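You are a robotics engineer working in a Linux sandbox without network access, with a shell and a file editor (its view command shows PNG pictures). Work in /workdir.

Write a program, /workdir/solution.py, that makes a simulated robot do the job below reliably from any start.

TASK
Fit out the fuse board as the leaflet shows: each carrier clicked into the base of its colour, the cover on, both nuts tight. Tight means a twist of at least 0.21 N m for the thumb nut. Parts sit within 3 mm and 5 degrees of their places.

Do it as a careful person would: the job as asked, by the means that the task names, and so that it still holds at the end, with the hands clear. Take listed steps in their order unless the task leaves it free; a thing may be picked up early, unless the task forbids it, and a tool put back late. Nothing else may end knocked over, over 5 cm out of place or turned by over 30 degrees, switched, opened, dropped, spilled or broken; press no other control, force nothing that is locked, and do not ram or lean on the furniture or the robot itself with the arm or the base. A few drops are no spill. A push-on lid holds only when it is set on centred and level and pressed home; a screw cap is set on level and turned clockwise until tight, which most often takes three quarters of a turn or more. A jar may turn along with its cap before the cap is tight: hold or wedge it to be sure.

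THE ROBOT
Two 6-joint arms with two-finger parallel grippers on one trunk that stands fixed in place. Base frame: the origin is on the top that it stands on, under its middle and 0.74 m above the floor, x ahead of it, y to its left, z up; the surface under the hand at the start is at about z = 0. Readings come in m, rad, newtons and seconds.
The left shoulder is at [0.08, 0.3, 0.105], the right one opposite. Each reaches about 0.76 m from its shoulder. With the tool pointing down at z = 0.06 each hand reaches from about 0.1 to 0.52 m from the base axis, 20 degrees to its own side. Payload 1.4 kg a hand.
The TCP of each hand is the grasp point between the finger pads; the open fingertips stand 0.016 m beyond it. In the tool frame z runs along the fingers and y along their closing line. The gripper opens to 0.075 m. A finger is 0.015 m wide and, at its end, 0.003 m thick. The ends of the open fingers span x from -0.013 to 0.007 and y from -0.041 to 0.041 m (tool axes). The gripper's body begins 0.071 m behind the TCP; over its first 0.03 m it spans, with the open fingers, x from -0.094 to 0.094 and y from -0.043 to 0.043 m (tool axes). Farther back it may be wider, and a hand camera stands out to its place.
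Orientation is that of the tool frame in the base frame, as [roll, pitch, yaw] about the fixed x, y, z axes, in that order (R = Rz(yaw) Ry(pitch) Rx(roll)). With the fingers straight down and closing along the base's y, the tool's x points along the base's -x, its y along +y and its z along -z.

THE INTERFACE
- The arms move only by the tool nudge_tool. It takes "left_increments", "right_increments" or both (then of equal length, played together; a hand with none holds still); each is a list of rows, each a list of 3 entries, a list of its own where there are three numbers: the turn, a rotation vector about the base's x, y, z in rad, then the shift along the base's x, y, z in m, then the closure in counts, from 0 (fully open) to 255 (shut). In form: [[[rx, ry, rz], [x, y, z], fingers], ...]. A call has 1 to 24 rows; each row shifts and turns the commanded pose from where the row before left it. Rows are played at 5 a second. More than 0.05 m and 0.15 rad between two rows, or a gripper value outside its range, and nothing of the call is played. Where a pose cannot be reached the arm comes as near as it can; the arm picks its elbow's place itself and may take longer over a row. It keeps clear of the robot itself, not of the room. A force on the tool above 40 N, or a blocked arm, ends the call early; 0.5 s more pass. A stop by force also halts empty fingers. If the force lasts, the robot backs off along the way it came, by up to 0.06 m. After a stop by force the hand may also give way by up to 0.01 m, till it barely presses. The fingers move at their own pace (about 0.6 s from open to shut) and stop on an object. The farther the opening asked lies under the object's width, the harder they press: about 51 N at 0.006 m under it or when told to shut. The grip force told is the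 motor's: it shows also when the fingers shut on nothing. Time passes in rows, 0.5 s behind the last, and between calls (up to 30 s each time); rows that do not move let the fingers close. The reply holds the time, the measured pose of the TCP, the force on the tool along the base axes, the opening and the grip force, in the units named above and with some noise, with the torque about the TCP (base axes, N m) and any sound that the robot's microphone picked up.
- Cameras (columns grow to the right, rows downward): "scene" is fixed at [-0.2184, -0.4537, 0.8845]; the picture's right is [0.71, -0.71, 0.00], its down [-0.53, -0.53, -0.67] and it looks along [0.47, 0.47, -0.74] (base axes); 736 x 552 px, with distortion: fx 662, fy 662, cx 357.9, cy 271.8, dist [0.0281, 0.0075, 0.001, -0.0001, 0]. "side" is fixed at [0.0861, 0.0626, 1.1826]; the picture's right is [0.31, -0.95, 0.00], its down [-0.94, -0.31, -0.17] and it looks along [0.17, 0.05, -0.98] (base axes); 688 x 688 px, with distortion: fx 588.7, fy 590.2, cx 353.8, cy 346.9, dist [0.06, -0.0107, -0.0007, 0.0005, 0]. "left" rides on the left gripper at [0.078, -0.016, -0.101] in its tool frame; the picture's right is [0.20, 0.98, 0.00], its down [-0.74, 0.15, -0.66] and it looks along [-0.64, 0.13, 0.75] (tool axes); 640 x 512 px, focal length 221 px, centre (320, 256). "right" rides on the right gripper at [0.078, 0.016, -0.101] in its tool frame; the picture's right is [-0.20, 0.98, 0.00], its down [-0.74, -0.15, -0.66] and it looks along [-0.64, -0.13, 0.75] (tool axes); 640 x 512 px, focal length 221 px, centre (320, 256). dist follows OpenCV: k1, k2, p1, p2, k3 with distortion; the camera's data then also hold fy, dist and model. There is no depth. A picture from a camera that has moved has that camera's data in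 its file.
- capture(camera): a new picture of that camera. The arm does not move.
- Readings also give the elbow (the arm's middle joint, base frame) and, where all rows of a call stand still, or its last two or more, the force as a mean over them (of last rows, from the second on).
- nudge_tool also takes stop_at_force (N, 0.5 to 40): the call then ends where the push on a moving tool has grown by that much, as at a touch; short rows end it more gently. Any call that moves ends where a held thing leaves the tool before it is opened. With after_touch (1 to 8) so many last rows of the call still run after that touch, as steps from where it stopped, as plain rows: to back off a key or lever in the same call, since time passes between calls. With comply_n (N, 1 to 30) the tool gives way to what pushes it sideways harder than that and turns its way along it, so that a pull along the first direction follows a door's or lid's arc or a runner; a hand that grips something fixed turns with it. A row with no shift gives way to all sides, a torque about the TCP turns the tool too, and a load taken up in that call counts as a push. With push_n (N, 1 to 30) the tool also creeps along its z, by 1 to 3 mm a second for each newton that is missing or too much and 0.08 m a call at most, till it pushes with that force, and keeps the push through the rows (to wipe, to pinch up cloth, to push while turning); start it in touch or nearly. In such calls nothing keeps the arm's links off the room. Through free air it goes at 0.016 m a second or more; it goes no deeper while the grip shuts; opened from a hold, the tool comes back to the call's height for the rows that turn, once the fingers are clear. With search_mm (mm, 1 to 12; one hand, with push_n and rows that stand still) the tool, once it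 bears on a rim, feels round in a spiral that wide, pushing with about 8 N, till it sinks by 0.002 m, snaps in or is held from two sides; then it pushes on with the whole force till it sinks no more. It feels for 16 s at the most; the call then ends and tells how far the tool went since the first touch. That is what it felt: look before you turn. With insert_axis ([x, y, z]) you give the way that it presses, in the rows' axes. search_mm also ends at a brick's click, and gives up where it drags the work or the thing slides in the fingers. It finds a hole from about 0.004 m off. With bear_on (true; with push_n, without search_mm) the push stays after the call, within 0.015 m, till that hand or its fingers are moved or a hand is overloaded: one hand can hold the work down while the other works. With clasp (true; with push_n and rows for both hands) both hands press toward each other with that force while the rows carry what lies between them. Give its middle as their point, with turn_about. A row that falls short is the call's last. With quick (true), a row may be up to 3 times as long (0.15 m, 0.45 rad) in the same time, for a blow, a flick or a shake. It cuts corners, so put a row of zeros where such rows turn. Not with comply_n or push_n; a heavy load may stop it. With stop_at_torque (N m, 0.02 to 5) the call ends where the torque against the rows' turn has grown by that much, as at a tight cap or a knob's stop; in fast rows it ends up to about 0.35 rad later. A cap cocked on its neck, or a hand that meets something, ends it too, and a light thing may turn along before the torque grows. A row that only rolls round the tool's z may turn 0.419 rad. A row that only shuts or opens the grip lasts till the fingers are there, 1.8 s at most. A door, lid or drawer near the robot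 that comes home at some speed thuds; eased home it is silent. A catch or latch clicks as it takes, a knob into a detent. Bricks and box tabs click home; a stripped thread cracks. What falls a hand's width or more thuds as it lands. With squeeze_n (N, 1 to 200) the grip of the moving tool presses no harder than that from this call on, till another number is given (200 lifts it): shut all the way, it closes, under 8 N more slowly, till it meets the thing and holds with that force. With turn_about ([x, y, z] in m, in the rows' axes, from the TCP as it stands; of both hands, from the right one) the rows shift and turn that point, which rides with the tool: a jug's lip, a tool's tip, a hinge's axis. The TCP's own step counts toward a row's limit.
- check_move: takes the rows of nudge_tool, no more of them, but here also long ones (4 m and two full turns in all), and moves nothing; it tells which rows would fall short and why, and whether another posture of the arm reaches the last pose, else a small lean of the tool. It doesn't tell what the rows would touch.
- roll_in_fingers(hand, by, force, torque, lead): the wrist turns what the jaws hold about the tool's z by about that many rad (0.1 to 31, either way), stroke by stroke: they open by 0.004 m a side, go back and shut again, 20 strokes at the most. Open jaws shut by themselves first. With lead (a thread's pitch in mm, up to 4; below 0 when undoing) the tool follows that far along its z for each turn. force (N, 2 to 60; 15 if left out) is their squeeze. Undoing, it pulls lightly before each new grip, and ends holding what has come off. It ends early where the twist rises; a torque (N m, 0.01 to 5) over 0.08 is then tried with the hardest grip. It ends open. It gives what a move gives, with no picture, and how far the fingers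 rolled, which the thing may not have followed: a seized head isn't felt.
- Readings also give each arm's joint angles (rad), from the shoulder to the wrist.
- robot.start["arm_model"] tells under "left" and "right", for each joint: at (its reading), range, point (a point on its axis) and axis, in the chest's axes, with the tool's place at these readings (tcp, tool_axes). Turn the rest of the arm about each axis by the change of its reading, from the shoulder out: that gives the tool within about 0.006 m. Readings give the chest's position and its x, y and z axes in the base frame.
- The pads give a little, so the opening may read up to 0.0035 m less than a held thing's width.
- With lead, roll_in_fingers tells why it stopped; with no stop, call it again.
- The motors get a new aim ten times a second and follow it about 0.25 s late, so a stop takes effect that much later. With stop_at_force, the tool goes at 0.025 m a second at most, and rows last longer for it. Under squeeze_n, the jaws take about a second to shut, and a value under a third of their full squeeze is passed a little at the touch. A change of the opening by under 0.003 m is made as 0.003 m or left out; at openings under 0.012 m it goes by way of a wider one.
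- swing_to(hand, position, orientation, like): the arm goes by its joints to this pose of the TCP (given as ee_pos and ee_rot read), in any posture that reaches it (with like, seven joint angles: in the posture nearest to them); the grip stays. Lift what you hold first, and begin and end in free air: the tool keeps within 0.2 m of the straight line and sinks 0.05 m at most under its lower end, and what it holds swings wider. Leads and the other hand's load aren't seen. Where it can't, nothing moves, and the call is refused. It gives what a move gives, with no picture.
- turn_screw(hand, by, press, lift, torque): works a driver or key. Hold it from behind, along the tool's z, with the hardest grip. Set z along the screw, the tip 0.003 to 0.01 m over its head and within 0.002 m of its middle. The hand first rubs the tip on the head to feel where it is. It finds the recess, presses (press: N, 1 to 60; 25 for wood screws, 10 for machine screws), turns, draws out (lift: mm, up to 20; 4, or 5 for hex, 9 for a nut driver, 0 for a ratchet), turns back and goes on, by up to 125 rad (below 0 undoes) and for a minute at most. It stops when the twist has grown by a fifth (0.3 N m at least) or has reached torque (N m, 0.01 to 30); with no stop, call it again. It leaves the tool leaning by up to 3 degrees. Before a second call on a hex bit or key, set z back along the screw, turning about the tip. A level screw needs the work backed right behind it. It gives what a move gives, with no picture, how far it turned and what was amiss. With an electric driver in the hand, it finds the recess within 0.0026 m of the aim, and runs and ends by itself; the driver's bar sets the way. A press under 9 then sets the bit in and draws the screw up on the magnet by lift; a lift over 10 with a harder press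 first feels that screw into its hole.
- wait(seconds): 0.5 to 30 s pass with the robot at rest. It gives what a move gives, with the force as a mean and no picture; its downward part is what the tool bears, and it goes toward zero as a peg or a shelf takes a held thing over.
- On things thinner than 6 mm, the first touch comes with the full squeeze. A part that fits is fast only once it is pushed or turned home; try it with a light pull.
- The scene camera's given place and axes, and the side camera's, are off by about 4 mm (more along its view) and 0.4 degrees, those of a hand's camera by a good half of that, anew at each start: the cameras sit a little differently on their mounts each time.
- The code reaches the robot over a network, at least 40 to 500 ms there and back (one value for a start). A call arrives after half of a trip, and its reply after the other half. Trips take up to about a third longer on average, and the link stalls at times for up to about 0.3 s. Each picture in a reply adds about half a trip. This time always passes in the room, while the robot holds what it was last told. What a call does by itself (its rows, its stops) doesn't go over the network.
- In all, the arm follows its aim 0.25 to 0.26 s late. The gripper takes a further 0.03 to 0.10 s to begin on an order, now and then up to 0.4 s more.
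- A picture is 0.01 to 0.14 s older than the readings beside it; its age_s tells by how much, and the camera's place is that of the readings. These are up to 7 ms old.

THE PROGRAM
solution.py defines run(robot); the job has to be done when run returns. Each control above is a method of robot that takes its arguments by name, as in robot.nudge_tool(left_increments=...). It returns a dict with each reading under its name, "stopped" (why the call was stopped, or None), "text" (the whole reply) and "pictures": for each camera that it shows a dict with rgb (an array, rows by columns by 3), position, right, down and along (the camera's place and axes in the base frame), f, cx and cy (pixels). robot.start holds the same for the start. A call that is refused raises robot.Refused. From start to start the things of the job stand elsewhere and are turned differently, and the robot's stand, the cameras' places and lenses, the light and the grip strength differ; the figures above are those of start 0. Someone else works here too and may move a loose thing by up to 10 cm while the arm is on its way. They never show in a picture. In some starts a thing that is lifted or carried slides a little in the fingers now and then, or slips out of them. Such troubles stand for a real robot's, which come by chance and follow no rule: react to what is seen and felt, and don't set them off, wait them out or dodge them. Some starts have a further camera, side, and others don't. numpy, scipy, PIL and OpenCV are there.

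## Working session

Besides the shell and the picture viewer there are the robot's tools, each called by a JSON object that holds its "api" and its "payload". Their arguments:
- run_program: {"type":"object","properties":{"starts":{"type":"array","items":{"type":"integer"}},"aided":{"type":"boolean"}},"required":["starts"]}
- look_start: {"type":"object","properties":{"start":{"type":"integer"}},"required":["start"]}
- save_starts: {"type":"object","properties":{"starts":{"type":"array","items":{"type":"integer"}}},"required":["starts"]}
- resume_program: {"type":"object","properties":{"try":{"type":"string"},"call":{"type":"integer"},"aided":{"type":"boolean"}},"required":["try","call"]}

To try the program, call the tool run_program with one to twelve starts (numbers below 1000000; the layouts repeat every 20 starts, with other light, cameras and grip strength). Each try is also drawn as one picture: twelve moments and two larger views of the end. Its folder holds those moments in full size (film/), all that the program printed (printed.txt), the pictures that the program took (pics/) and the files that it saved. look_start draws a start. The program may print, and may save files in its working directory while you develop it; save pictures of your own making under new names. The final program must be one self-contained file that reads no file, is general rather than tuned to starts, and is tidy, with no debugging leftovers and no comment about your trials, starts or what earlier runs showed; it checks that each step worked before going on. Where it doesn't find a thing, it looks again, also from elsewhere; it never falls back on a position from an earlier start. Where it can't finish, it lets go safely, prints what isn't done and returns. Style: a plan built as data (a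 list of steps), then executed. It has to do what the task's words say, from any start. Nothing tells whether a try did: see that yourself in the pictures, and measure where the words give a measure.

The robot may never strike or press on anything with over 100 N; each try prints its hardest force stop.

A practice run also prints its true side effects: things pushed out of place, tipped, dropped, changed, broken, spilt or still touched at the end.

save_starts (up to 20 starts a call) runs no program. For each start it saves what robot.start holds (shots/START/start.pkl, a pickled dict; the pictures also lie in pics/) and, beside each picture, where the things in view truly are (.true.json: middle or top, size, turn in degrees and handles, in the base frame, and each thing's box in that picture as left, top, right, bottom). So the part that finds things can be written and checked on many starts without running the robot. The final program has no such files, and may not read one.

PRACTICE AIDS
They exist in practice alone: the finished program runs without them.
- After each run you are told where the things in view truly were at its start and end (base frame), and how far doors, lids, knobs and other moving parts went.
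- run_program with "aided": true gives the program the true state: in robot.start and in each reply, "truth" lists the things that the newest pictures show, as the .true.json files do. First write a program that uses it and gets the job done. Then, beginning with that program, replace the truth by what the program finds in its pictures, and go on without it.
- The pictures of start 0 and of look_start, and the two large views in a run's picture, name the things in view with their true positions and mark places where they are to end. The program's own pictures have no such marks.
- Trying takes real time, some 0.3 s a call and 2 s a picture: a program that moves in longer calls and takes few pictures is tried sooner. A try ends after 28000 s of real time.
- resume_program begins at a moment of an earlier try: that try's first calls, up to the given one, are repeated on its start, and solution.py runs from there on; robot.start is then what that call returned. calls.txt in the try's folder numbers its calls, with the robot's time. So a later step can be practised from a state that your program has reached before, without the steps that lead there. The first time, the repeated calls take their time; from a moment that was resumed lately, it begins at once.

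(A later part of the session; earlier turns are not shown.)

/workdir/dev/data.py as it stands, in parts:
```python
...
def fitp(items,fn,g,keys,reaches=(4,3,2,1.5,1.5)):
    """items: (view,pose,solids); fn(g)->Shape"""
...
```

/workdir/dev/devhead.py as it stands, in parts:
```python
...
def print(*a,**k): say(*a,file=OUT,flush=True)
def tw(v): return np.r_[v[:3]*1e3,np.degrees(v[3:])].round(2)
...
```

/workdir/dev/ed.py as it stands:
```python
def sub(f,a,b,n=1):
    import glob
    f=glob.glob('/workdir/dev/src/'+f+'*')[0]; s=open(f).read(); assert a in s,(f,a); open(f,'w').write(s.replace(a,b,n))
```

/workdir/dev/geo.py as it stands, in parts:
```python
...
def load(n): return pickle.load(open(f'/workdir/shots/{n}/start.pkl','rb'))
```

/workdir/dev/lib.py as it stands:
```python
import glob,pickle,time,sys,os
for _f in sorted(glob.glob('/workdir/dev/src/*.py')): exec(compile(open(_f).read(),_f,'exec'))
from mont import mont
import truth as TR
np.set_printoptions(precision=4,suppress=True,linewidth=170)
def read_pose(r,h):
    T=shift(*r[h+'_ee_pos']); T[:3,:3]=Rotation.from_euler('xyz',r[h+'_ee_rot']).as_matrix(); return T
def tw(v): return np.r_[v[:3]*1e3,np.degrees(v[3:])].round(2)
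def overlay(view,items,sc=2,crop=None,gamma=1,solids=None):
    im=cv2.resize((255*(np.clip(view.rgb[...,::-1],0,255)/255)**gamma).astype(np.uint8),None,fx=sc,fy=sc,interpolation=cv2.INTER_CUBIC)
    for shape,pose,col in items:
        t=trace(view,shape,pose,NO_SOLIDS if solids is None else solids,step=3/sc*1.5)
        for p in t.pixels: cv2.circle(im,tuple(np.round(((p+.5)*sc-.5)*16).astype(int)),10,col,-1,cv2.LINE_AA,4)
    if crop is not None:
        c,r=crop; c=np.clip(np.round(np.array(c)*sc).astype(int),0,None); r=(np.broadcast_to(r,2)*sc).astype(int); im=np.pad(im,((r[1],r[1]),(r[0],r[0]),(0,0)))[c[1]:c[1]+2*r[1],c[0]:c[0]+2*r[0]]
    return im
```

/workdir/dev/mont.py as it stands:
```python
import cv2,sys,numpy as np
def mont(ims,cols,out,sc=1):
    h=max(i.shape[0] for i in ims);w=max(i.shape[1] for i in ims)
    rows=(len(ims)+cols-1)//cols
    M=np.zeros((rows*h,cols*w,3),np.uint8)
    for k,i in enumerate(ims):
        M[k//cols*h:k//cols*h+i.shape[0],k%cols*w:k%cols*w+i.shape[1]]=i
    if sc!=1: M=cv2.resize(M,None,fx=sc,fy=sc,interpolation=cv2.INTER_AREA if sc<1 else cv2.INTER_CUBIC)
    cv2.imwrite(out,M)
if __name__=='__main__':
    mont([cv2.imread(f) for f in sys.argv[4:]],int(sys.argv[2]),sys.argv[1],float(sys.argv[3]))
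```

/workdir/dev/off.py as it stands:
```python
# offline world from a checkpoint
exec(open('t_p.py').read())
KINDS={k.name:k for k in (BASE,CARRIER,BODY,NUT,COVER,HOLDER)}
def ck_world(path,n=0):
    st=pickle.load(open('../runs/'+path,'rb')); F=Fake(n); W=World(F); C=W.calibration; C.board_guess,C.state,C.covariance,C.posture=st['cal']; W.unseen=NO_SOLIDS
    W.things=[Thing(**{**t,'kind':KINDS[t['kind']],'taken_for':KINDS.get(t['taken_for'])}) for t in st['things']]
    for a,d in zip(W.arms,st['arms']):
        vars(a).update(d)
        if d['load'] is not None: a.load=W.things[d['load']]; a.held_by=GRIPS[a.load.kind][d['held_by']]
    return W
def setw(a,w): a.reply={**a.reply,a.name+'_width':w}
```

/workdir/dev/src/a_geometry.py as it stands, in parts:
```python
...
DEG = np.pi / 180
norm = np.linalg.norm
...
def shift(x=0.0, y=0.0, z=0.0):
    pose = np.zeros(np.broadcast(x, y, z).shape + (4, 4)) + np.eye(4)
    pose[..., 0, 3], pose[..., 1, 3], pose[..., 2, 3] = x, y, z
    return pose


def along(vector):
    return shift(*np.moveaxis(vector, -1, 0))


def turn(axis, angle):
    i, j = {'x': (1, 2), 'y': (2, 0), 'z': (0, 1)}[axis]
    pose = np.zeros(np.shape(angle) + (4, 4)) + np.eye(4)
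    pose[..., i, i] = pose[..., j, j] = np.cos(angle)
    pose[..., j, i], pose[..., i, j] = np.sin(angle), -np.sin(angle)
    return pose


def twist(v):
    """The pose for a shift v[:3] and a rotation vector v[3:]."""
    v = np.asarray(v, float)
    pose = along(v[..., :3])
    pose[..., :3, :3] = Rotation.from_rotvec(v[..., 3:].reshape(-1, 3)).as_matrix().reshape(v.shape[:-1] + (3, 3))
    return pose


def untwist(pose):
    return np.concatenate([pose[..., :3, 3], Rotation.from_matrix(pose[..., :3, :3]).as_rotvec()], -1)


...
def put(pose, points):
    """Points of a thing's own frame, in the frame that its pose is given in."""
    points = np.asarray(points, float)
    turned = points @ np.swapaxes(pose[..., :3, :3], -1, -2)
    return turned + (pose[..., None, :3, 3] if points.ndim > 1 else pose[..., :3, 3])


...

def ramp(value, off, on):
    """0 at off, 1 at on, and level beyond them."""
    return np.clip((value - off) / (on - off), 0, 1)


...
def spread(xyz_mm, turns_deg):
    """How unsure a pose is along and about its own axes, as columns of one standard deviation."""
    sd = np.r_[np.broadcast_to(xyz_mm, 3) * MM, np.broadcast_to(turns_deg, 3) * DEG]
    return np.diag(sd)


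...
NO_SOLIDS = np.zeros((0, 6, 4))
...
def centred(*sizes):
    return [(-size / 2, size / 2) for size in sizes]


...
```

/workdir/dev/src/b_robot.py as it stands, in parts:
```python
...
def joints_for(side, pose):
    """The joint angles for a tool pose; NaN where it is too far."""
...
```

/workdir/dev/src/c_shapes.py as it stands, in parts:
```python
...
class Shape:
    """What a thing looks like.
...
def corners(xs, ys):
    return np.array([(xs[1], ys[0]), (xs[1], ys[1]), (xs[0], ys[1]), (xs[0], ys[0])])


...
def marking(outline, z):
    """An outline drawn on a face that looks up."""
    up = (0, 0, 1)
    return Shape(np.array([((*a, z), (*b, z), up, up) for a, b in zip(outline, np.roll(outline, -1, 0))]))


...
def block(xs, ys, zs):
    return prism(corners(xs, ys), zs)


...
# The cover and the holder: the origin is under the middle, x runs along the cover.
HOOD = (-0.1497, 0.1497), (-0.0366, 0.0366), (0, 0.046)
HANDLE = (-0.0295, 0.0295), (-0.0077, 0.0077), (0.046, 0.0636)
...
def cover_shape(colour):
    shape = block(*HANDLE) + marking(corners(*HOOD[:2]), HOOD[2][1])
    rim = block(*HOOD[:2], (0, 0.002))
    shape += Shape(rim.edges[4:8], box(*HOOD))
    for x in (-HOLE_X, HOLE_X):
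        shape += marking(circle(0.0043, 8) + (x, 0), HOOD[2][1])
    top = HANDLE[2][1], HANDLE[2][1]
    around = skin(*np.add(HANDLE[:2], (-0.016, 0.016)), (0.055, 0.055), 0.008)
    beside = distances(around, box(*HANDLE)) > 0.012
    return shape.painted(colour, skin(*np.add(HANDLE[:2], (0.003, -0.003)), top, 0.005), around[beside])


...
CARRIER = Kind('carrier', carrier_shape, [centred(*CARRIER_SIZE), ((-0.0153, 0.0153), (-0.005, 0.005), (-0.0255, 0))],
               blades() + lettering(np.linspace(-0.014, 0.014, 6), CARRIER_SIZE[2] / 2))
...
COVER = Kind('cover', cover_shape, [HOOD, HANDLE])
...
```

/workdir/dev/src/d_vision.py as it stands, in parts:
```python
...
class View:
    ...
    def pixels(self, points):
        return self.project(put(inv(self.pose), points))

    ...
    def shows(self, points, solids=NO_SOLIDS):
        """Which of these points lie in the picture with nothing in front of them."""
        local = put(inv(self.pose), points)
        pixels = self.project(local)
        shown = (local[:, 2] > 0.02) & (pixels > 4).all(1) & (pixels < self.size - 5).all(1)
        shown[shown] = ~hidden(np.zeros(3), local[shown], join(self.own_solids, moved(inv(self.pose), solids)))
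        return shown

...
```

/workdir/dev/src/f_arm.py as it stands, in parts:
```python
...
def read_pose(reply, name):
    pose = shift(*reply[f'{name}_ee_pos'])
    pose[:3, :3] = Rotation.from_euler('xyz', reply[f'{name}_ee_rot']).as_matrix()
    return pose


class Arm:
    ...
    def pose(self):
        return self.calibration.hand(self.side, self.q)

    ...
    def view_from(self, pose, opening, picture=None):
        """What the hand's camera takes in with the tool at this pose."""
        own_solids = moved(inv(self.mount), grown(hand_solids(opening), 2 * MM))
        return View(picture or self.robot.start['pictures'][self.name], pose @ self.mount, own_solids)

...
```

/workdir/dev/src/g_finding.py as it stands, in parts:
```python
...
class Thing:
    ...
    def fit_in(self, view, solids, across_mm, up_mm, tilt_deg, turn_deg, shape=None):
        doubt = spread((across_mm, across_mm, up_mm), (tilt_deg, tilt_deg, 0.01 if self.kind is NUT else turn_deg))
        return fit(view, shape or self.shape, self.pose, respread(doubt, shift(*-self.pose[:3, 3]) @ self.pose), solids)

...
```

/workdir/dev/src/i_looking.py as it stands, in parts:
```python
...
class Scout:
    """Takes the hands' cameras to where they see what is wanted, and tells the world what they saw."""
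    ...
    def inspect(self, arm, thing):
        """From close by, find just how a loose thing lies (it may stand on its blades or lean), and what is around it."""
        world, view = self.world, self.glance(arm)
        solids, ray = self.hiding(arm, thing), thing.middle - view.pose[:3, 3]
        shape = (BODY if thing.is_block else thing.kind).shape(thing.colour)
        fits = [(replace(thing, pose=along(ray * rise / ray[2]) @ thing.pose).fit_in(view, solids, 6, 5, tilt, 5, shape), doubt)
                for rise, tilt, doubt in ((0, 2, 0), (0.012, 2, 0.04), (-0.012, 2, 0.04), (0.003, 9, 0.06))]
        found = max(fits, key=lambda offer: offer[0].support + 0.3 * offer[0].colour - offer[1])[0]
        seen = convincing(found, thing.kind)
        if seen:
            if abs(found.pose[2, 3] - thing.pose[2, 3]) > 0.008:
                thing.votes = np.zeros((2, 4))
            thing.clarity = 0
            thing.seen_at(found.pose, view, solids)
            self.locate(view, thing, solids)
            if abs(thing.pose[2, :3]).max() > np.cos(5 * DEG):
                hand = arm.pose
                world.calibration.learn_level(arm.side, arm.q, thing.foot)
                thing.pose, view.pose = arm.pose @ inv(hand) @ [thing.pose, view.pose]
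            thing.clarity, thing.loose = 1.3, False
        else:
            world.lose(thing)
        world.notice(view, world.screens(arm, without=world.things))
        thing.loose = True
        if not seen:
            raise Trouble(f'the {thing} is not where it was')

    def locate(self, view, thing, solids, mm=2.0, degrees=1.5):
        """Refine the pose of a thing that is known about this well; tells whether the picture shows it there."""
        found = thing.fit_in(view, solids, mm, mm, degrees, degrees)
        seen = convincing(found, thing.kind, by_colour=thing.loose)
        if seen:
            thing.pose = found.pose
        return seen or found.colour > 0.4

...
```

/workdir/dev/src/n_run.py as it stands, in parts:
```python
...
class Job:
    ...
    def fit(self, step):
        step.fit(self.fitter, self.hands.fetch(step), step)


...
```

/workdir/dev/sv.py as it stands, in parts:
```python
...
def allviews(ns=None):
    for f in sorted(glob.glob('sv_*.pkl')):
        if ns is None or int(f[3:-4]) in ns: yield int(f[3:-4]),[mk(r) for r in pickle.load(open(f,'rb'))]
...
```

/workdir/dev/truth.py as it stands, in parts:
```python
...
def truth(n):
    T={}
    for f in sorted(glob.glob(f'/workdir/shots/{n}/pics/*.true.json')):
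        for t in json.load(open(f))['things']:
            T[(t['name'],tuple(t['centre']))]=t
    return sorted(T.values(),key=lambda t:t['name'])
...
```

View /workdir/dev/o.png

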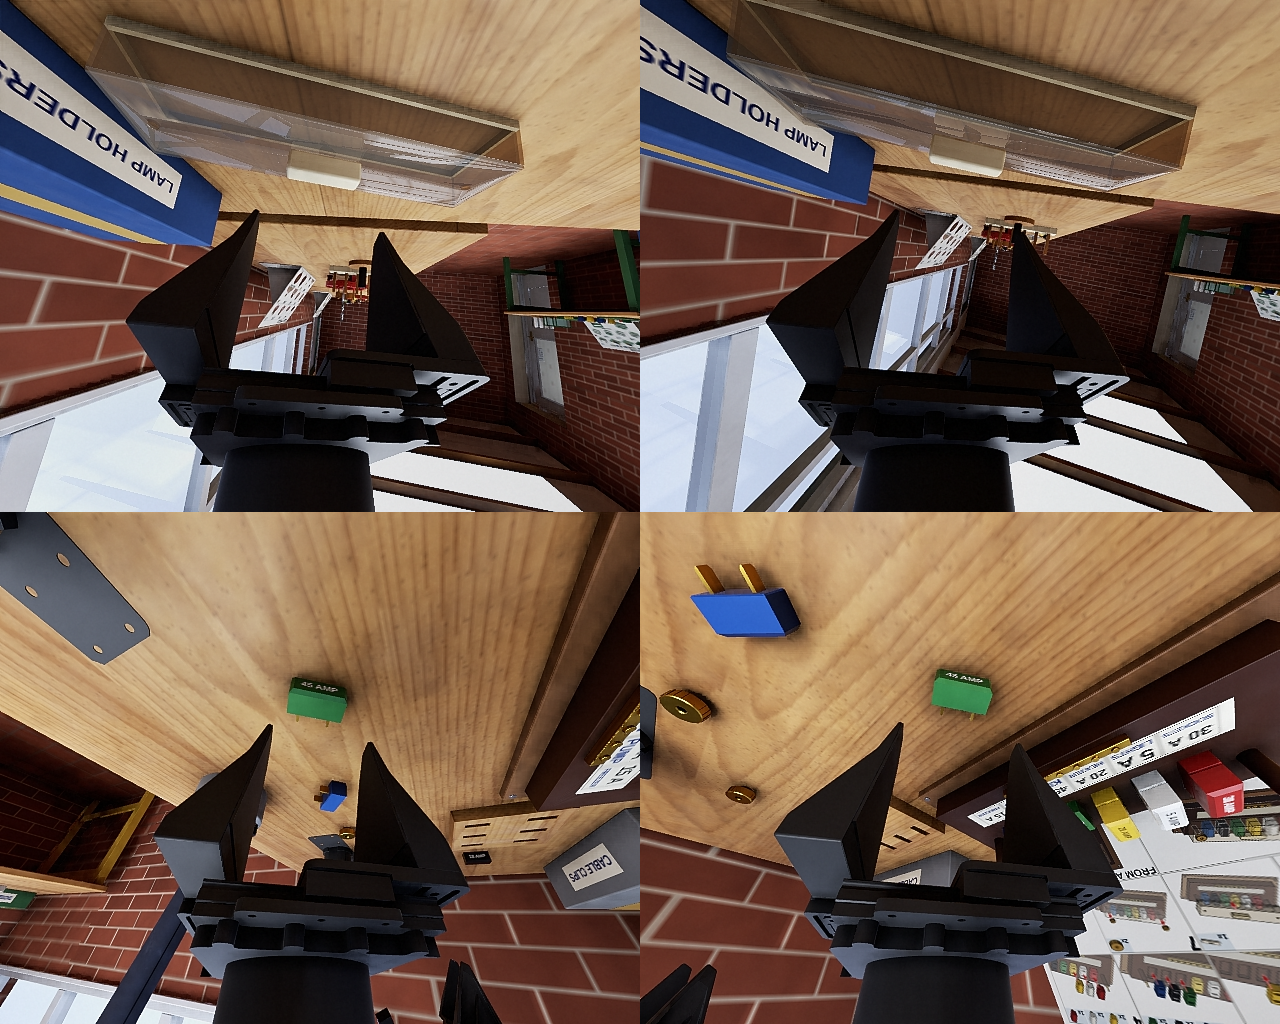

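```bash
cd /workdir/dev && cat >> off.py <<'E'
def pics(run): return sorted(glob.glob(f'../runs/{run}/pics/*.png'))[-sum(l[0]=='capture' for l in pickle.load(open(f'../runs/{run}/log.pkl','rb'))):]
def run_view(W,run,n):
    "view number n (1-based) of a run, posed by W's calibration"
    log=pickle.load(open(f'../runs/{run}/log.pkl','rb')); k=[i for i,l in enumerate(log) if l[0]=='capture'][n-1]; h=log[k][1]['camera']
    r=[l[2] for l in log[:k] if 'left_ee_pos' in l[2]][-1]; a=W.arms[h=='right']
    for b in W.arms: b.reply=r; b.q=joints_for(b.side,read_pose(r,b.name))
    p={**log[k][2]['pictures'][h],'rgb':cv2.imread(pics(run)[n-1])[...,::-1]}
    return a,a.view_from(a.pose,a.opening,p)
E
cat > t_c.py <<'E'
exec(open('off.py').read())
W=ck_world('022_start0/ck_605.pkl'); t=[t for t in W.things if t.kind is COVER][0]; ims=[]
for n in (36,37):
    a,v=run_view(W,'022_start0',n)
    for sd in (6,12):
        f=t.fit_in(v,NO_SOLIDS,sd,sd,2,4); print(f.support,f.colour,f.count,tw(untwist(f.pose)))
    ims+=[overlay(v,[(t.shape,f.pose,(0,255,0))],2.5,((320,115),(260,115)))]
mont(ims,1,'o.png',1)
E
python t_c.py
```

```text
0.6778986282959735 0.8520339194850142 426 [344.96 515.65  -0.41   1.5   -0.92 165.01]
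0.6871130844289176 0.7764339653982056 425 [345.08 515.81  -0.99   1.18  -0.77 164.63]
0.6275009819615955 0.882301729482909 383 [351.55 535.41  -2.98   1.36 -13.87 165.56]
0.7518787875861138 0.9193720930779818 384 [350.61 536.48  -2.81  -1.08 -14.38 163.56]
```

View /workdir/dev/o.png

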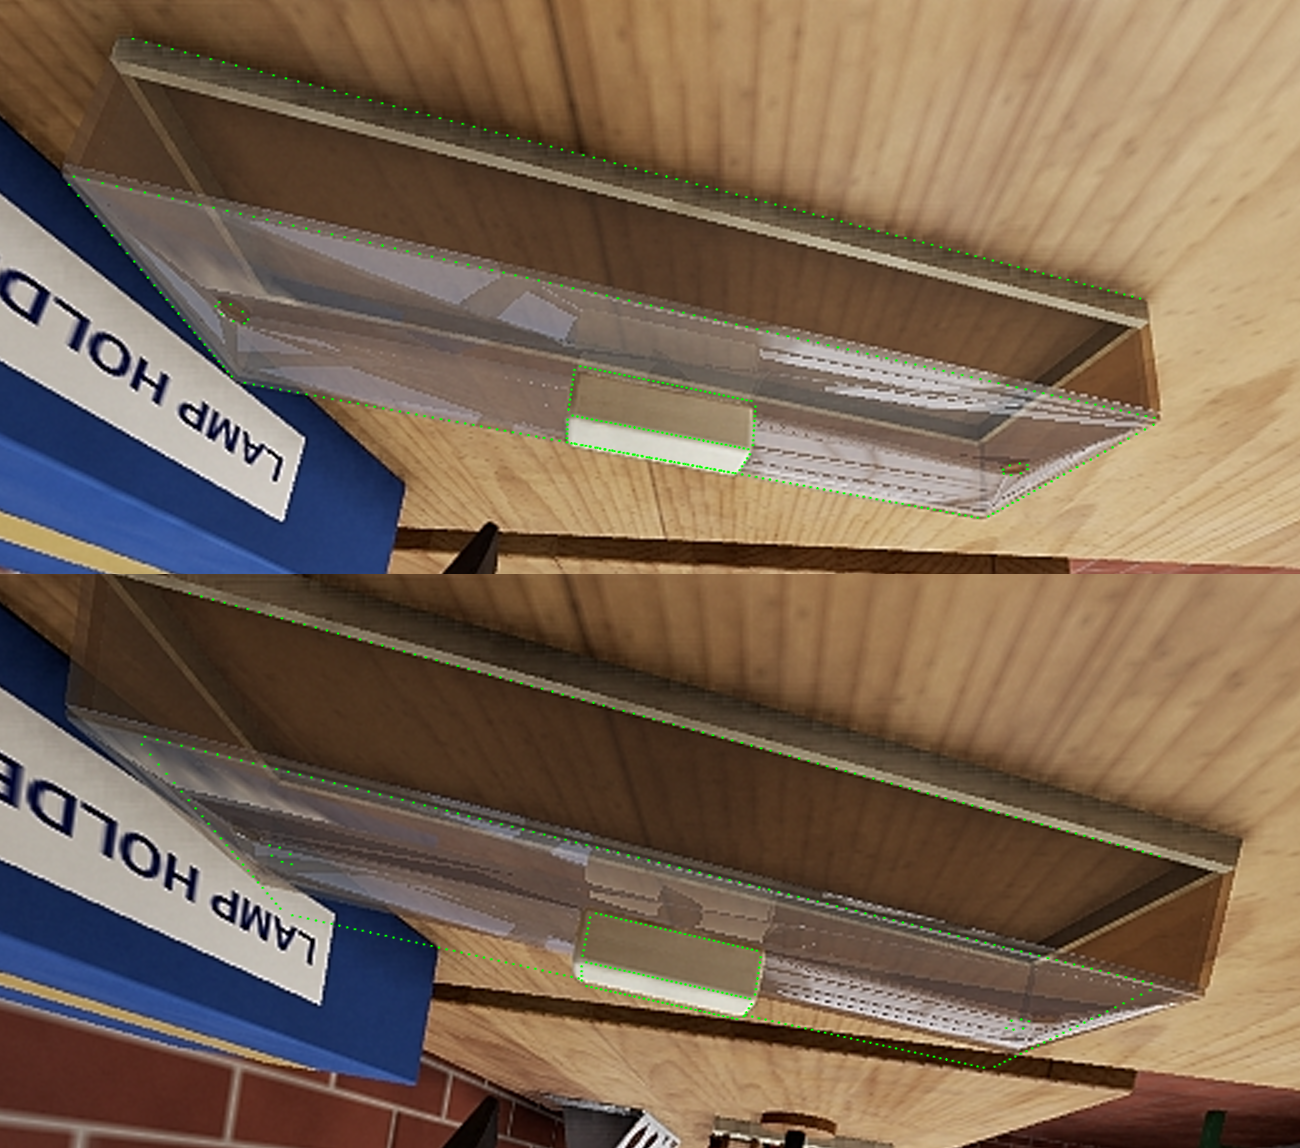

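```bash
cd /workdir/dev && cat sv.py | head -30; python - <<'E'
import cv2,json,glob
from mont import mont
a=cv2.imread('../runs/022_start0/pics/671_left.png'); b=cv2.imread('../runs/022_start0/pics/676_left.png')
r=lambda im,x,y:cv2.resize(im[y:y+110,x:x+130],None,fx=5,fy=5,interpolation=cv2.INTER_CUBIC)
mont([r(a,410,105),r(a,75,5),r(b,445,90),r(a,255,100)],2,'o.png',1)
print([t for t in json.load(open('../shots/0/pics/000_side.true.json')) if 'cover' in str(t)] if glob.glob('../shots/0/pics/000_side.true.json') else glob.glob('../shots/0/*/*'))
E
```

```text
exec(open('data.py').read())
import json
def runviews(d,replay=True):
    n=int(d.split('start')[1]); rec,truth=pickle.load(open(d+'/views.pkl','rb')); log=pickle.load(open(d+'/log.pkl','rb'))
    caps=[l[2]['pictures'] for l in log if l[0]=='capture']; files=sorted(f for f in glob.glob(d+'/pics/*.png') if not f.split('/')[-1].startswith('000'))
    st=log[0][2]; C=Calibration(); C.board_guess=rec[0]['board']; out=[]
    assert len(files)==len(caps),(len(files),len(caps))
    for r in rec:
        p=dict(caps[r['n']-1][r['cam']]); p['rgb']=cv2.imread(files[r['n']-1])[...,::-1]; s=SIDES[r['cam']]
        mount=inv(read_pose(st,r['cam']))@camera_pose(st['pictures'][r['cam']])
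        v=View(p,C.hand(s,r['q'])@mount,r['own']); scr=join(moved(C.board(),bench_solids()),MAST,foot_solids(1),foot_solids(-1),r['other'])
        before=v.pose; ok=C.learn(s,r['q'],v,BOARD,scr); G=board_of(n)@inv(C.board())
        out.append(dict(p=p,pose=G@v.pose,own=r['own'],screens=moved(G,scr),ok=ok,tag=r['tag'],cam=r['cam'],jump=tw(untwist(inv(before)@v.pose)),board=C.board(),n=n))
    return out
def mk(r):
    v=View(r['p'],r['pose'],r['own']); v.n=r['n']; v.tag=r['tag']; v.screens=r['screens']; v.ok=r['ok']; return v
def allviews(ns=None):
    for f in sorted(glob.glob('sv_*.pkl')):
        if ns is None or int(f[3:-4]) in ns: yield int(f[3:-4]),[mk(r) for r in pickle.load(open(f,'rb'))]
if sys.argv[0]=='sv.py':
    for d in sorted(glob.glob('../runs/009_*')):
        o=runviews(d); n=o[0]['n']; pickle.dump(o,open(f'sv_{n}.pkl','wb'))
        B=o[-1]['board']; print(n,''.join('.x'[r['ok']] for r in o),tw(untwist(inv(board_of(n))@B))[[0,1,5]],'jumps',[int(norm(r['jump'][:3])) for r in o if r['ok']])
[]
```

View /workdir/dev/o.png

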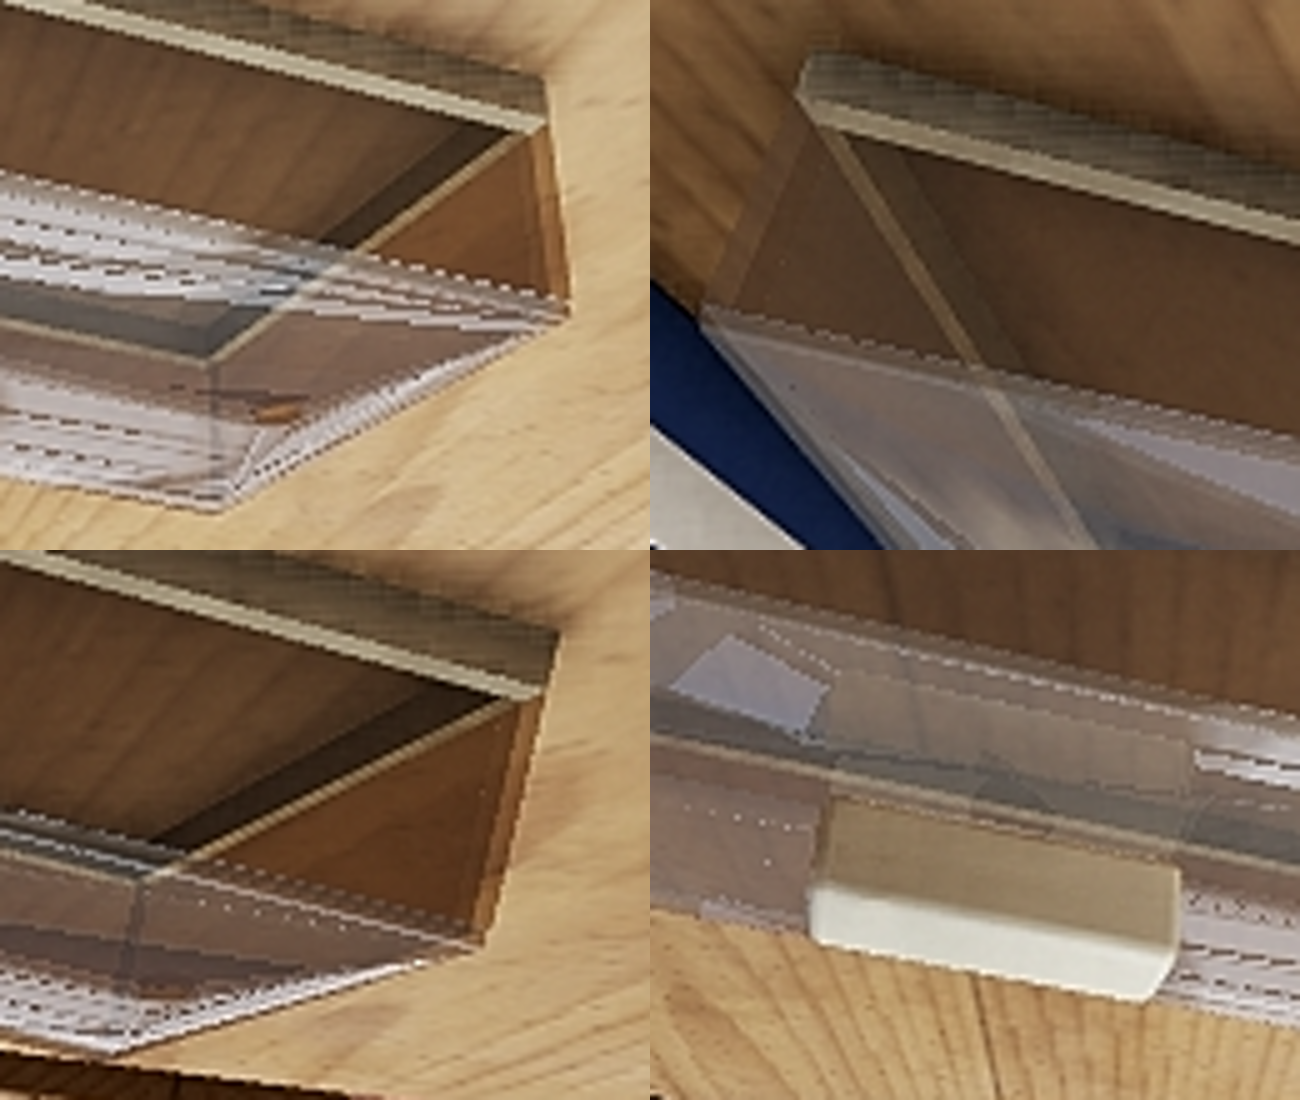

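```bash
cd /workdir/dev && cat t_geo3.py; cat truth.py; python - <<'E'
import truth as TR
print([t for t in TR.truth(0) if 'cover' in t['name'] or 'nut' in t['name']])
E
```

```text
exec(open('data.py').read())
vs=list(calviews()); Bs={0:shift(.4830,.0499),4:shift(.4327,.05),16:shift(.5326,-.0499)}
def mk(kind,g):
    global BASE_SIZE,CARRIER_SIZE,BLADE_SIZE,BLADE_XS
    if kind=='fuse base':
        BASE_SIZE=np.array([g['l'],g['w'],g['h']]); BLADE_XS=(-g['bx'],g['bx']); return base_shape(None).at(shift(z=g['h']/2-.012))
    CARRIER_SIZE=np.array([g['l'],g['w'],g['h']]); BLADE_SIZE=np.array([g['bt'],g['bw'],g['bl']]); BLADE_XS=(-g['bx'],g['bx']); return carrier_shape(None).at(shift(y=-(g['w']/2-.011)))
G={'fuse base':dict(l=.052,w=.022,h=.024,bx=.014),'fuse carrier':dict(l=.048,w=.022,h=.0235,bx=.014,bt=.003,bw=.009,bl=.014)}
P={n:[[t['name'],part_pose(t)] for t in TR.truth(n) if t['name'] in G] for n in Bs}
print(P[0][-1][1])
def joint(items,pose,cols):
    W=np.zeros((6,6));b=np.zeros(6)
    for f in items: W+=f.weight; b+=f.weight@untwist(inv(pose)@f.pose)+f.pull
    return pose@twist(cols@np.linalg.solve(cols.T@W@cols+np.eye(cols.shape[1]),cols.T@b))
for it in range(3):
    S={k:mk(k,g) for k,g in G.items()}; items={k:[] for k in G}
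    for n in Bs:
        V_=[v for v in vs if v.n==n]; scene=board_shape().at(Bs[n])
        for k,p in P[n]: scene+=S[k].at(p)
        for v in V_:
            f=fit(v,scene,np.eye(4),respread(spread(1,.25),inv(v.pose)),search=False); v.pose=inv(f.pose)@v.pose
        for e in P[n]:
            k,p=e; others=join(moved(Bs[n],board_shape().solids),*[moved(q,S[kk].solids) for kk,q in P[n] if q is not p]); cols=respread(spread((1,1,0),(0,0,1)),inv(shift(*p[:3,3]))@p)[:,[0,1,5]]
            F=[(v,fit(v,S[k],p,spread(.4,.5),others,False)) for v in V_ if norm(v.pose[:3,3]-p[:3,3])<.3]; F=[(v,f) for v,f in F if f.count>30 and f.support>.5]
            e[1]=joint([f for v,f in F],p,cols); items[k]+=[(v,e[1],others) for v,f in F]
    for k in G: G[k],(E,res,w)=fitp(items[k],lambda g:mk(k,g),G[k],list(G[k]),(2,1.5))
for k in G:
    _,(E,res,w)=fitp(items[k],lambda g:mk(k,g),G[k],list(G[k]),(1.5,)); S=mk(k,G[k])
    for e in range(len(S.edges)):
        m=E==e
        if m.sum()>400: print(e,(S.edges[e,:2]*1e3).round().astype(int).ravel(),m.sum(),'w %.2f med %.2f abs %.2f'%(w[m].mean(),np.median(res[m]),np.median(np.abs(res[m]))))
pickle.dump(([v.pose for v in vs],P),open('calposes.pkl','wb'))
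import json,glob
def truth(n):
    T={}
    for f in sorted(glob.glob(f'/workdir/shots/{n}/pics/*.true.json')):
        for t in json.load(open(f))['things']:
            T[(t['name'],tuple(t['centre']))]=t
    return sorted(T.values(),key=lambda t:t['name'])
if __name__=='__main__':
  for n in range(20):
    T=truth(n)
    print(n,len(T))
    for nm in ['fuse base','fuse carrier','thumb nut','fuse cover','carrier holder']:
        print('  ',nm[-6:],' '.join('(%d,%d,%d|%d%s)'%(*[round(c*1000) for c in t['centre']],t['yaw'],'' if t['tilt']==(90 if nm=='fuse carrier' else 0) else ' TILT%d'%t['tilt']) for t in T if t['name']==nm))
    o={t['name'] for t in T}-{'fuse base','fuse carrier','thumb nut','fuse cover','carrier holder'}
    if o: print(o)
[{'name': 'fuse cover', 'centre': [0.346, 0.507, 0.032], 'size': [0.3, 0.074, 0.064], 'yaw': 164.0, 'tilt': 0, 'foot_top_z': [0.0, 0.064], 'box': [120, 189, 240, 332]}, {'name': 'thumb nut', 'centre': [0.191, -0.318, 0.008], 'size': [0.03, 0.03, 0.016], 'yaw': 20.0, 'tilt': 0, 'foot_top_z': [0.0, 0.016], 'box': [546, 453, 564, 470]}, {'name': 'thumb nut', 'centre': [0.121, -0.183, 0.008], 'size': [0.03, 0.03, 0.016], 'yaw': 101.0, 'tilt': 0, 'foot_top_z': [0.0, 0.016], 'box': [470, 466, 487, 483]}]
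```

```bash
cd /workdir/dev && grep -n "def fitp" -A16 data.py; cat > t_c.py <<'E'
exec(open('off.py').read()); exec(open('sv.py').read())
def frame(xs,ys,zs,t):
    outer=block(xs,ys,zs); inner=block(np.add(xs,(t,-t)),np.add(ys,(t,-t)),zs)
    e=inner.edges[:8].copy(); e[:,2:,:2]*=-1
    return Shape(np.r_[outer.edges,e])
def mkc(g):
    s=block(*centred(g['hl'],g['hw']),(g['H'],g['ht']))+frame(*centred(g['rl'],g['rw']),(g['r0'],g['rh']),g['t'])
    return s+Shape(block(*centred(g['L'],g['W']),(g['rh'],g['H'])).edges[4:])
g=dict(hl=.059,hw=.0155,ht=.0637,H=.046,rl=.3,rw=.074,r0=0.,rh=.007,t=.003,L=.3,W=.074)
V=[]
for n,vs in allviews():
    t=[t for t in TR.truth(n%20) if 'cover' in t['name']][0]; P=shift(*t['centre'][:2])@turn('z',t['yaw']*DEG)
    V+=[(v,P) for v in vs if norm(v.pose[:3,3]-P[:3,3])<.36 and v.shows(put(P,COVER.points),v.screens).mean()>.7]
W=ck_world('022_start0/ck_605.pkl'); P=shift(.3455,.513)@turn('z',164.5*DEG)
for n in (36,37): v=run_view(W,'022_start0',n)[1]; v.screens=NO_SOLIDS; V.append((v,P))
print(len(V))
for it in range(4):
    S=mkc(g); F=[(v,fit(v,S,P,spread(5,1.2) if it==0 else spread(1,.5),v.screens,it==0)) for v,P in V]; print(np.round([f.support for v,f in F],2))
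    V=[(v,f.pose) for v,f in F if f.support>.5]
    g,(E,res,w)=fitp([(v,P,v.screens) for v,P in V],mkc,g,[k for k in g if k not in('rl','r0')],(2,1.5))
S=mkc(g)
for e in range(len(S.edges)):
    m=E==e
    if m.sum()>40: print(e,(S.edges[e,:2]*1e3).round().astype(int).ravel(),m.sum(),'w %.2f med %.2f abs %.2f'%(w[m].mean(),np.median(res[m]),np.median(np.abs(res[m]))))
mont([overlay(v,[(S,P,(0,255,0))],2.5,(v.pixels(P[:3,3])+(0,15),(250,100))) for v,P in V[-2:]+V[:1]],1,'o.png',1)
E
python t_c.py
```

```text
20:def fitp(items,fn,g,keys,reaches=(4,3,2,1.5,1.5)):
21-    """items: (view,pose,solids); fn(g)->Shape"""
22-    g=dict(g)
23-    for reach in reaches:
24-        S=fn(g); dS=[]
25-        for k in keys: h=dict(g); h[k]+=1e-5; dS.append((fn(h).edges-S.edges)[:,:2]/1e-5)
26-        dS=np.array(dS); J=[];r=[];w=[];E=[]
27-        for v,pose,solids in items:
28-            t=trace(v,S,pose,solids)
29-            if len(t.points)<5: continue
30-            off,st=v.nearest_edges(t.pixels,t.normals,reach); a,b=S.edges[t.edge,0],S.edges[t.edge,1]; u=norm(t.points-a,axis=1)/norm(b-a,axis=1)
31-            dP=dS[:,t.edge,0]*(1-u)[:,None]+dS[:,t.edge,1]*u[:,None]
32-            J.append(np.einsum('knj,nj->nk',dP,t.slopes[:,:3])); r.append(off); w.append(np.clip(st/.3,0,1)**2); E.append(t.edge)
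33-        J=np.vstack(J);r=np.concatenate(r);w=np.concatenate(w);E=np.concatenate(E);x=np.zeros(len(keys))
34-        for i in range(5):
35-            ww=w/(1+((r-J@x)/(.35*reach))**2)**1.5; x=np.linalg.solve((J.T*ww)@J+np.eye(len(keys))/.003**2,(J.T*ww)@r)
36-        for k,d in zip(keys,x): g[k]+=d
38
[0.73 0.72 0.68 0.63 0.63 0.75 0.79 0.67 0.75 0.71 0.68 0.62 0.62 0.57 0.68 0.7  0.67 0.63 0.61 0.72 0.68 0.71 0.69 0.75 0.67 0.7  0.6  0.58 0.52 0.67 0.77 0.73 0.61
 0.69 0.72 0.63 0.64 0.69]
{'hl': 58.88, 'hw': 15.47, 'ht': 63.67, 'H': 45.17, 'rw': 74.2, 'rh': 7.31, 't': 3.09, 'L': 300.21, 'W': 73.48} med res 0.36 n 24512
[0.76 0.77 0.71 0.71 0.62 0.76 0.8  0.75 0.82 0.74 0.69 0.68 0.71 0.63 0.72 0.73 0.71 0.69 0.69 0.73 0.74 0.73 0.75 0.79 0.72 0.73 0.67 0.67 0.55 0.71 0.75 0.75 0.67
 0.7  0.75 0.6  0.74 0.79]
{'hl': 58.84, 'hw': 15.42, 'ht': 63.61, 'H': 44.86, 'rw': 74.27, 'rh': 7.48, 't': 3.1, 'L': 300.14, 'W': 73.25} med res 0.31 n 24606
[0.8  0.78 0.72 0.72 0.62 0.75 0.8  0.77 0.84 0.74 0.69 0.7  0.73 0.66 0.72 0.75 0.72 0.73 0.74 0.75 0.75 0.74 0.77 0.78 0.74 0.74 0.7  0.7  0.54 0.71 0.73 0.73 0.67
 0.7  0.75 0.58 0.77 0.81]
{'hl': 58.79, 'hw': 15.42, 'ht': 63.53, 'H': 44.72, 'rw': 74.24, 'rh': 7.59, 't': 3.09, 'L': 300.04, 'W': 73.16} med res 0.29 n 24624
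[0.81 0.79 0.73 0.72 0.81 0.75 0.79 0.78 0.83 0.75 0.69 0.71 0.73 0.67 0.72 0.76 0.72 0.76 0.75 0.77 0.75 0.74 0.79 0.78 0.74 0.75 0.71 0.71 0.54 0.71 0.72 0.72 0.67
 0.71 0.75 0.57 0.78 0.82]
{'hl': 58.79, 'hw': 15.44, 'ht': 63.44, 'H': 44.64, 'rw': 74.23, 'rh': 7.72, 't': 3.1, 'L': 299.92, 'W': 73.11} med res 0.27 n 24621
1 [ 29   8  45 -29   8  45] 214 w 0.77 med -0.50 abs 0.65
2 [-29   8  45 -29  -8  45] 61 w 0.95 med -0.26 abs 0.29
3 [-29  -8  45  29  -8  45] 345 w 0.68 med -1.34 abs 1.35
4 [29 -8 63 29  8 63] 130 w 0.90 med 0.05 abs 0.25
5 [ 29   8  63 -29   8  63] 607 w 0.99 med 0.03 abs 0.14
6 [-29   8  63 -29  -8  63] 136 w 0.69 med 0.18 abs 0.51
7 [-29  -8  63  29  -8  63] 611 w 0.96 med 0.10 abs 0.18
8 [29 -8 45 29 -8 63] 77 w 0.84 med -0.36 abs 0.59
9 [29  8 45 29  8 63] 58 w 0.87 med -0.08 abs 0.49
10 [-29   8  45 -29   8  63] 76 w 0.88 med 0.11 abs 0.53
11 [-29  -8  45 -29  -8  63] 69 w 0.89 med 0.08 abs 0.53
13 [ 150   37    0 -150   37    0] 884 w 0.92 med 0.09 abs 0.58
14 [-150   37    0 -150  -37    0] 43 w 0.96 med -0.21 abs 0.23
15 [-150  -37    0  150  -37    0] 1233 w 0.79 med -0.21 abs 0.44
16 [150 -37   8 150  37   8] 473 w 0.75 med -0.15 abs 0.34
17 [ 150   37    8 -150   37    8] 2287 w 0.87 med 0.02 abs 0.19
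18 [-150   37    8 -150  -37    8] 389 w 0.84 med -0.05 abs 0.30
19 [-150  -37    8  150  -37    8] 2305 w 0.91 med -0.02 abs 0.19
24 [147 -34   0 147  34   0] 393 w 0.31 med -0.01 abs 0.68
25 [ 147   34    0 -147   34    0] 1214 w 0.48 med -0.17 abs 0.76
26 [-147   34    0 -147  -34    0] 313 w 0.41 med -0.08 abs 0.52
27 [-147  -34    0  147  -34    0] 865 w 0.60 med -0.18 abs 0.48
28 [147 -34   8 147  34   8] 435 w 0.72 med 0.23 abs 0.61
29 [ 147   34    8 -147   34    8] 2213 w 0.97 med -0.04 abs 0.17
30 [-147   34    8 -147  -34    8] 363 w 0.78 med 0.00 abs 0.30
31 [-147  -34    8  147  -34    8] 2313 w 0.98 med -0.03 abs 0.14
32 [150 -37  45 150  37  45] 486 w 0.91 med -0.08 abs 0.29
33 [ 150   37   45 -150   37   45] 2691 w 0.93 med -0.05 abs 0.36
34 [-150   37   45 -150  -37   45] 414 w 0.88 med -0.14 abs 0.33
35 [-150  -37   45  150  -37   45] 2562 w 0.95 med 0.02 abs 0.23
36 [150 -37   8 150 -37  45] 75 w 0.76 med 0.40 abs 0.56
37 [150  37   8 150  37  45] 42 w 0.87 med -0.15 abs 0.20
38 [-150   37    8 -150   37   45] 83 w 0.62 med 0.21 abs 0.59
39 [-150  -37    8 -150  -37   45] 54 w 0.89 med -0.25 abs 0.33
```

View /workdir/dev/o.png

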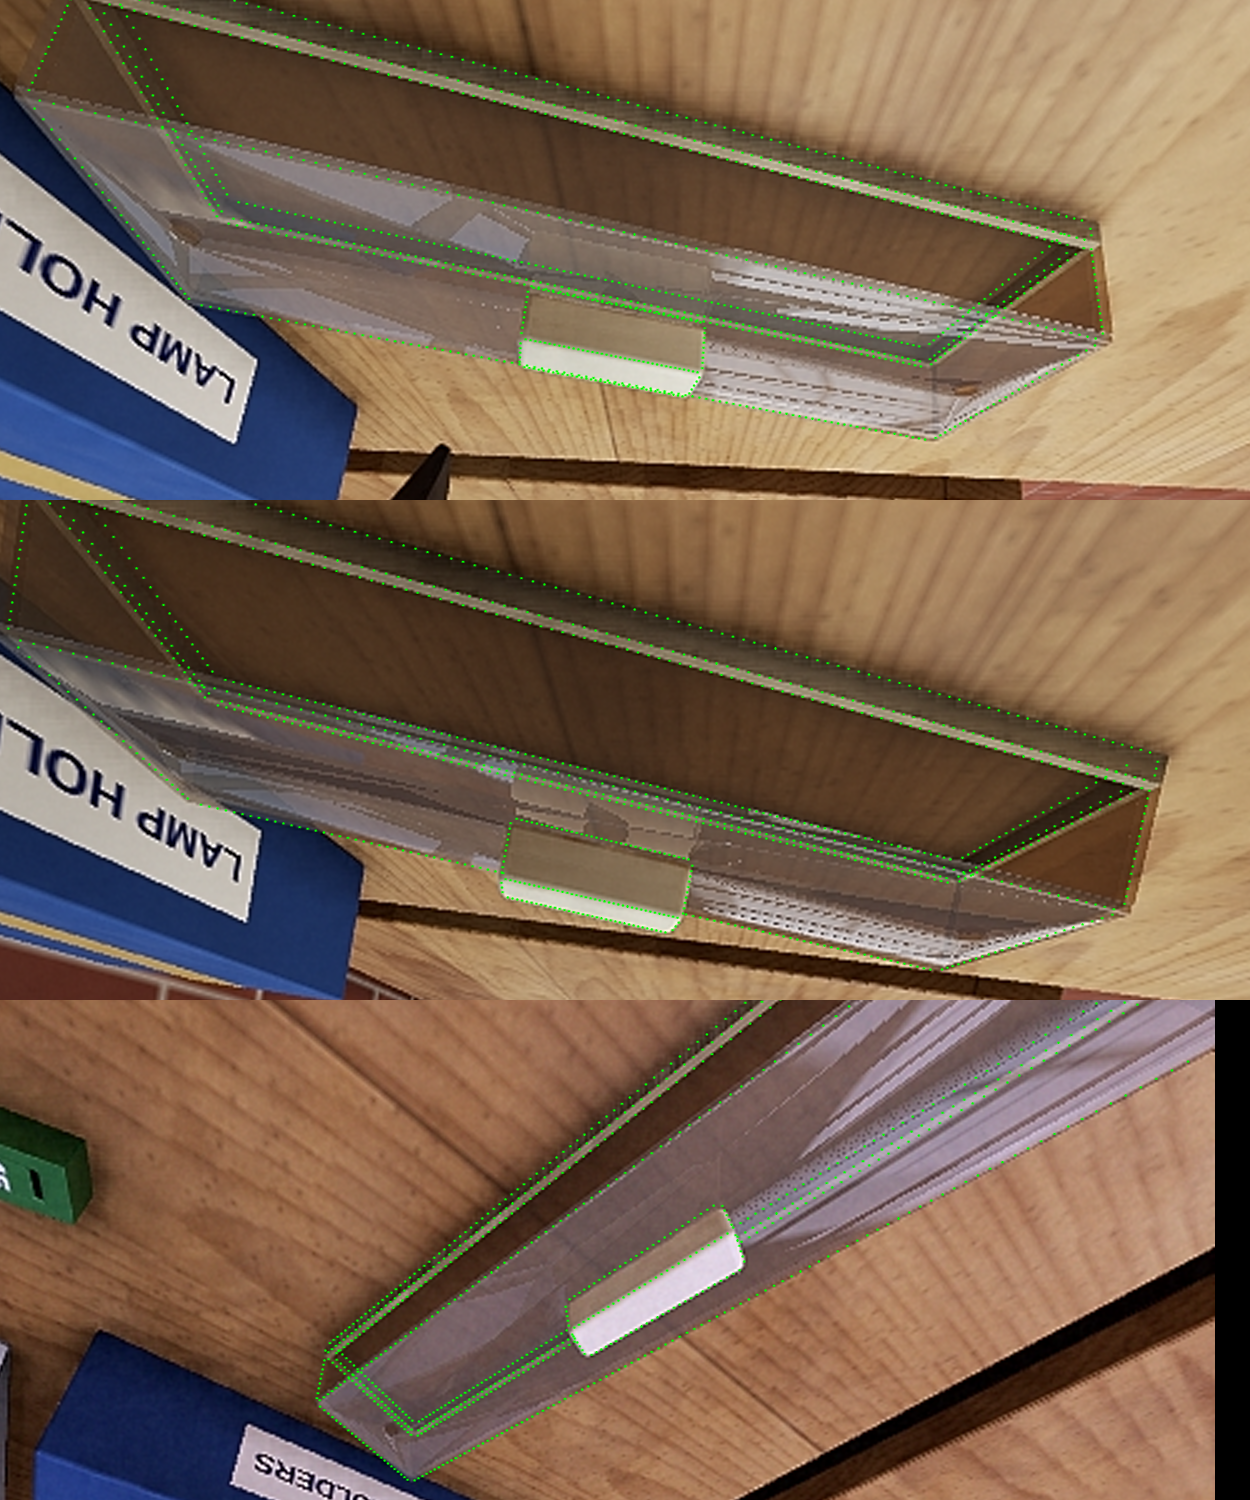

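```bash
cd /workdir/dev && cat > e4.py <<'E'
from ed import sub
s=open('src/c_shapes.py').read()
a=s.index("HOOD = ("); b=s.index("    top = HANDLE[2][1], HANDLE[2][1]")
s=s[:a]+'''HOOD = (-0.15, 0.15), (-0.037, 0.037), (0, 0.046)
HANDLE = (-0.0294, 0.0294), (-0.0077, 0.0077), (0.046, 0.0636)
HOLE_X = 0.132


def cover_shape(colour):
    """The hood is clear, so all of its rim shows; its top edges are rounded."""
    rim = block(*HOOD[:2], (0, 0.0079)) + marking(corners(*np.add(HOOD[:2], (0.0031, -0.0031))), 0.0079)
    hood = block(*np.add(HOOD[:2], (0.0003, -0.0003)), (0.0079, 0.0448))
    shape = block(*HANDLE) + Shape(np.r_[rim.edges, hood.edges[4:]])
'''+s[b:]
s=s.replace("\n\n\n\nBOARD =","\n\n\nBOARD =")
open('src/c_shapes.py','w').write(s)
sub('a_',"def ramp(","""def levelled(pose):
    \"\"\"The nearest pose that has one of its axes upright.\"\"\"
    up = max(np.r_[pose[:3, :3].T, -pose[:3, :3].T], key=lambda axis: axis[2])
    return along(pose[:3, 3]) @ twist(np.r_[0, 0, 0, np.cross(up, (0, 0, 1))]) @ along(-pose[:3, 3]) @ pose


def ramp(""")
sub('i_',"""            self.locate(view, thing, solids)
            if abs(""","""            level, leaning = (replace(thing, pose=pose).fit_in(view, solids, 3, 3, tilt, 2)
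                              for pose, tilt in ((levelled(thing.pose), 1.5), (thing.pose, 5)))
            thing.pose = (leaning if leaning.support > level.support + 0.06 else level).pose
            if abs(""")
E
python e4.py; cat pd.sh; cat > t_c2.py <<'E'
exec(open('off.py').read())
for ck,ns,kind,col in (('022_start0/ck_605.pkl',(36,37),COVER,'cream'),('022_start0/ck_432.pkl',(1,),CARRIER,'green')):
  for n in ns:
    W=ck_world(ck); t=[t for t in W.things if t.kind is kind and t.colour==col][0]
    a,v=run_view(W,'022_start0',n); a.picture=lambda:v
    try: Scout(W).inspect(a,t); print(tw(untwist(t.pose)),t.pose[2,:3],t.fit_in(v,NO_SOLIDS,1,1,1,1).support)
    except Trouble as e: print(e)
E
python t_c2.py; cat t_d.py | head -40
```

```text
(OMP_NUM_THREADS=1 python t_d.py 100 102 103 105 106 > a.txt 2>&1 & OMP_NUM_THREADS=1 python t_d.py 107 108 110 113 115 > b.txt 2>&1; wait); cat a.txt b.txt
[345.35 516.21   0.34   1.3   -1.63 164.7 ] [ 0.0181 -0.0174  0.9997] 0.8295682780197184
the cover is not where it was
[194.   114.54  13.13  32.44 107.2  108.55] [-0.003   0.9999  0.0134] 0.8720409427638429
exec(open('sv.py').read())
class W0(World):
    def __init__(s,n): s.things=[]; s.eyes=[]; s.B=board_of(n)
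    board=property(lambda s:s.B)
def judge(W,n):
    T=TR.truth(n%20); used=set(); msg=[]; errs=[]
    for t in T:
        c=np.array(t['centre']); m=min(W.things,key=lambda h:norm(h.pose[:2,3]-c[:2])); d=norm(m.pose[:2,3]-c[:2])
        if d>.02: msg.append('MISS %s %s'%(t['name'],c[:2])); continue
        used.add(m)
        if m.kind.name not in t['name'].split()[-1]: msg.append('KIND %s at %s lead %.0f'%(m,c[:2],m.lead)); continue
        P=part_pose(t) if m.is_block else shift(*c)@turn('z',t['yaw']*DEG)
        if m.is_block and m.pose[:3,2]@P[:3,2]<.9: msg.append('TOP %s at %s lead %.0f'%(m,c[:2],m.lead))
        elif m.is_block and m.lead<5: msg.append('weak %s %.0f'%(m,m.lead))
        errs.append((norm(m.pose[:2,3]-P[:2,3])*1e3,0 if m.kind is NUT else np.degrees(np.arccos(min(1,abs(m.pose[:3,0]@P[:3,0]))))))
    msg+=['FALSE %s %s cl %.2f'%(h,h.pose[:3,3].round(3),h.clarity) for h in W.things if h not in used]
    print(n,'err mm',np.percentile([e[0] for e in errs],[50,100]).round(1),'deg',np.percentile([e[1] for e in errs],[50,100]).round(1),'; '.join(msg))
if sys.argv[0]=='t_d.py':
  for n,vs in allviews([int(a) for a in sys.argv[1:]] or None):
    W=W0(n); t=time.time()
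    for v in vs:
        if v.tag in('lock','survey'): W.notice(v,v.screens)
    print('%.0fs'%(time.time()-t),end=' '); judge(W,n)
```

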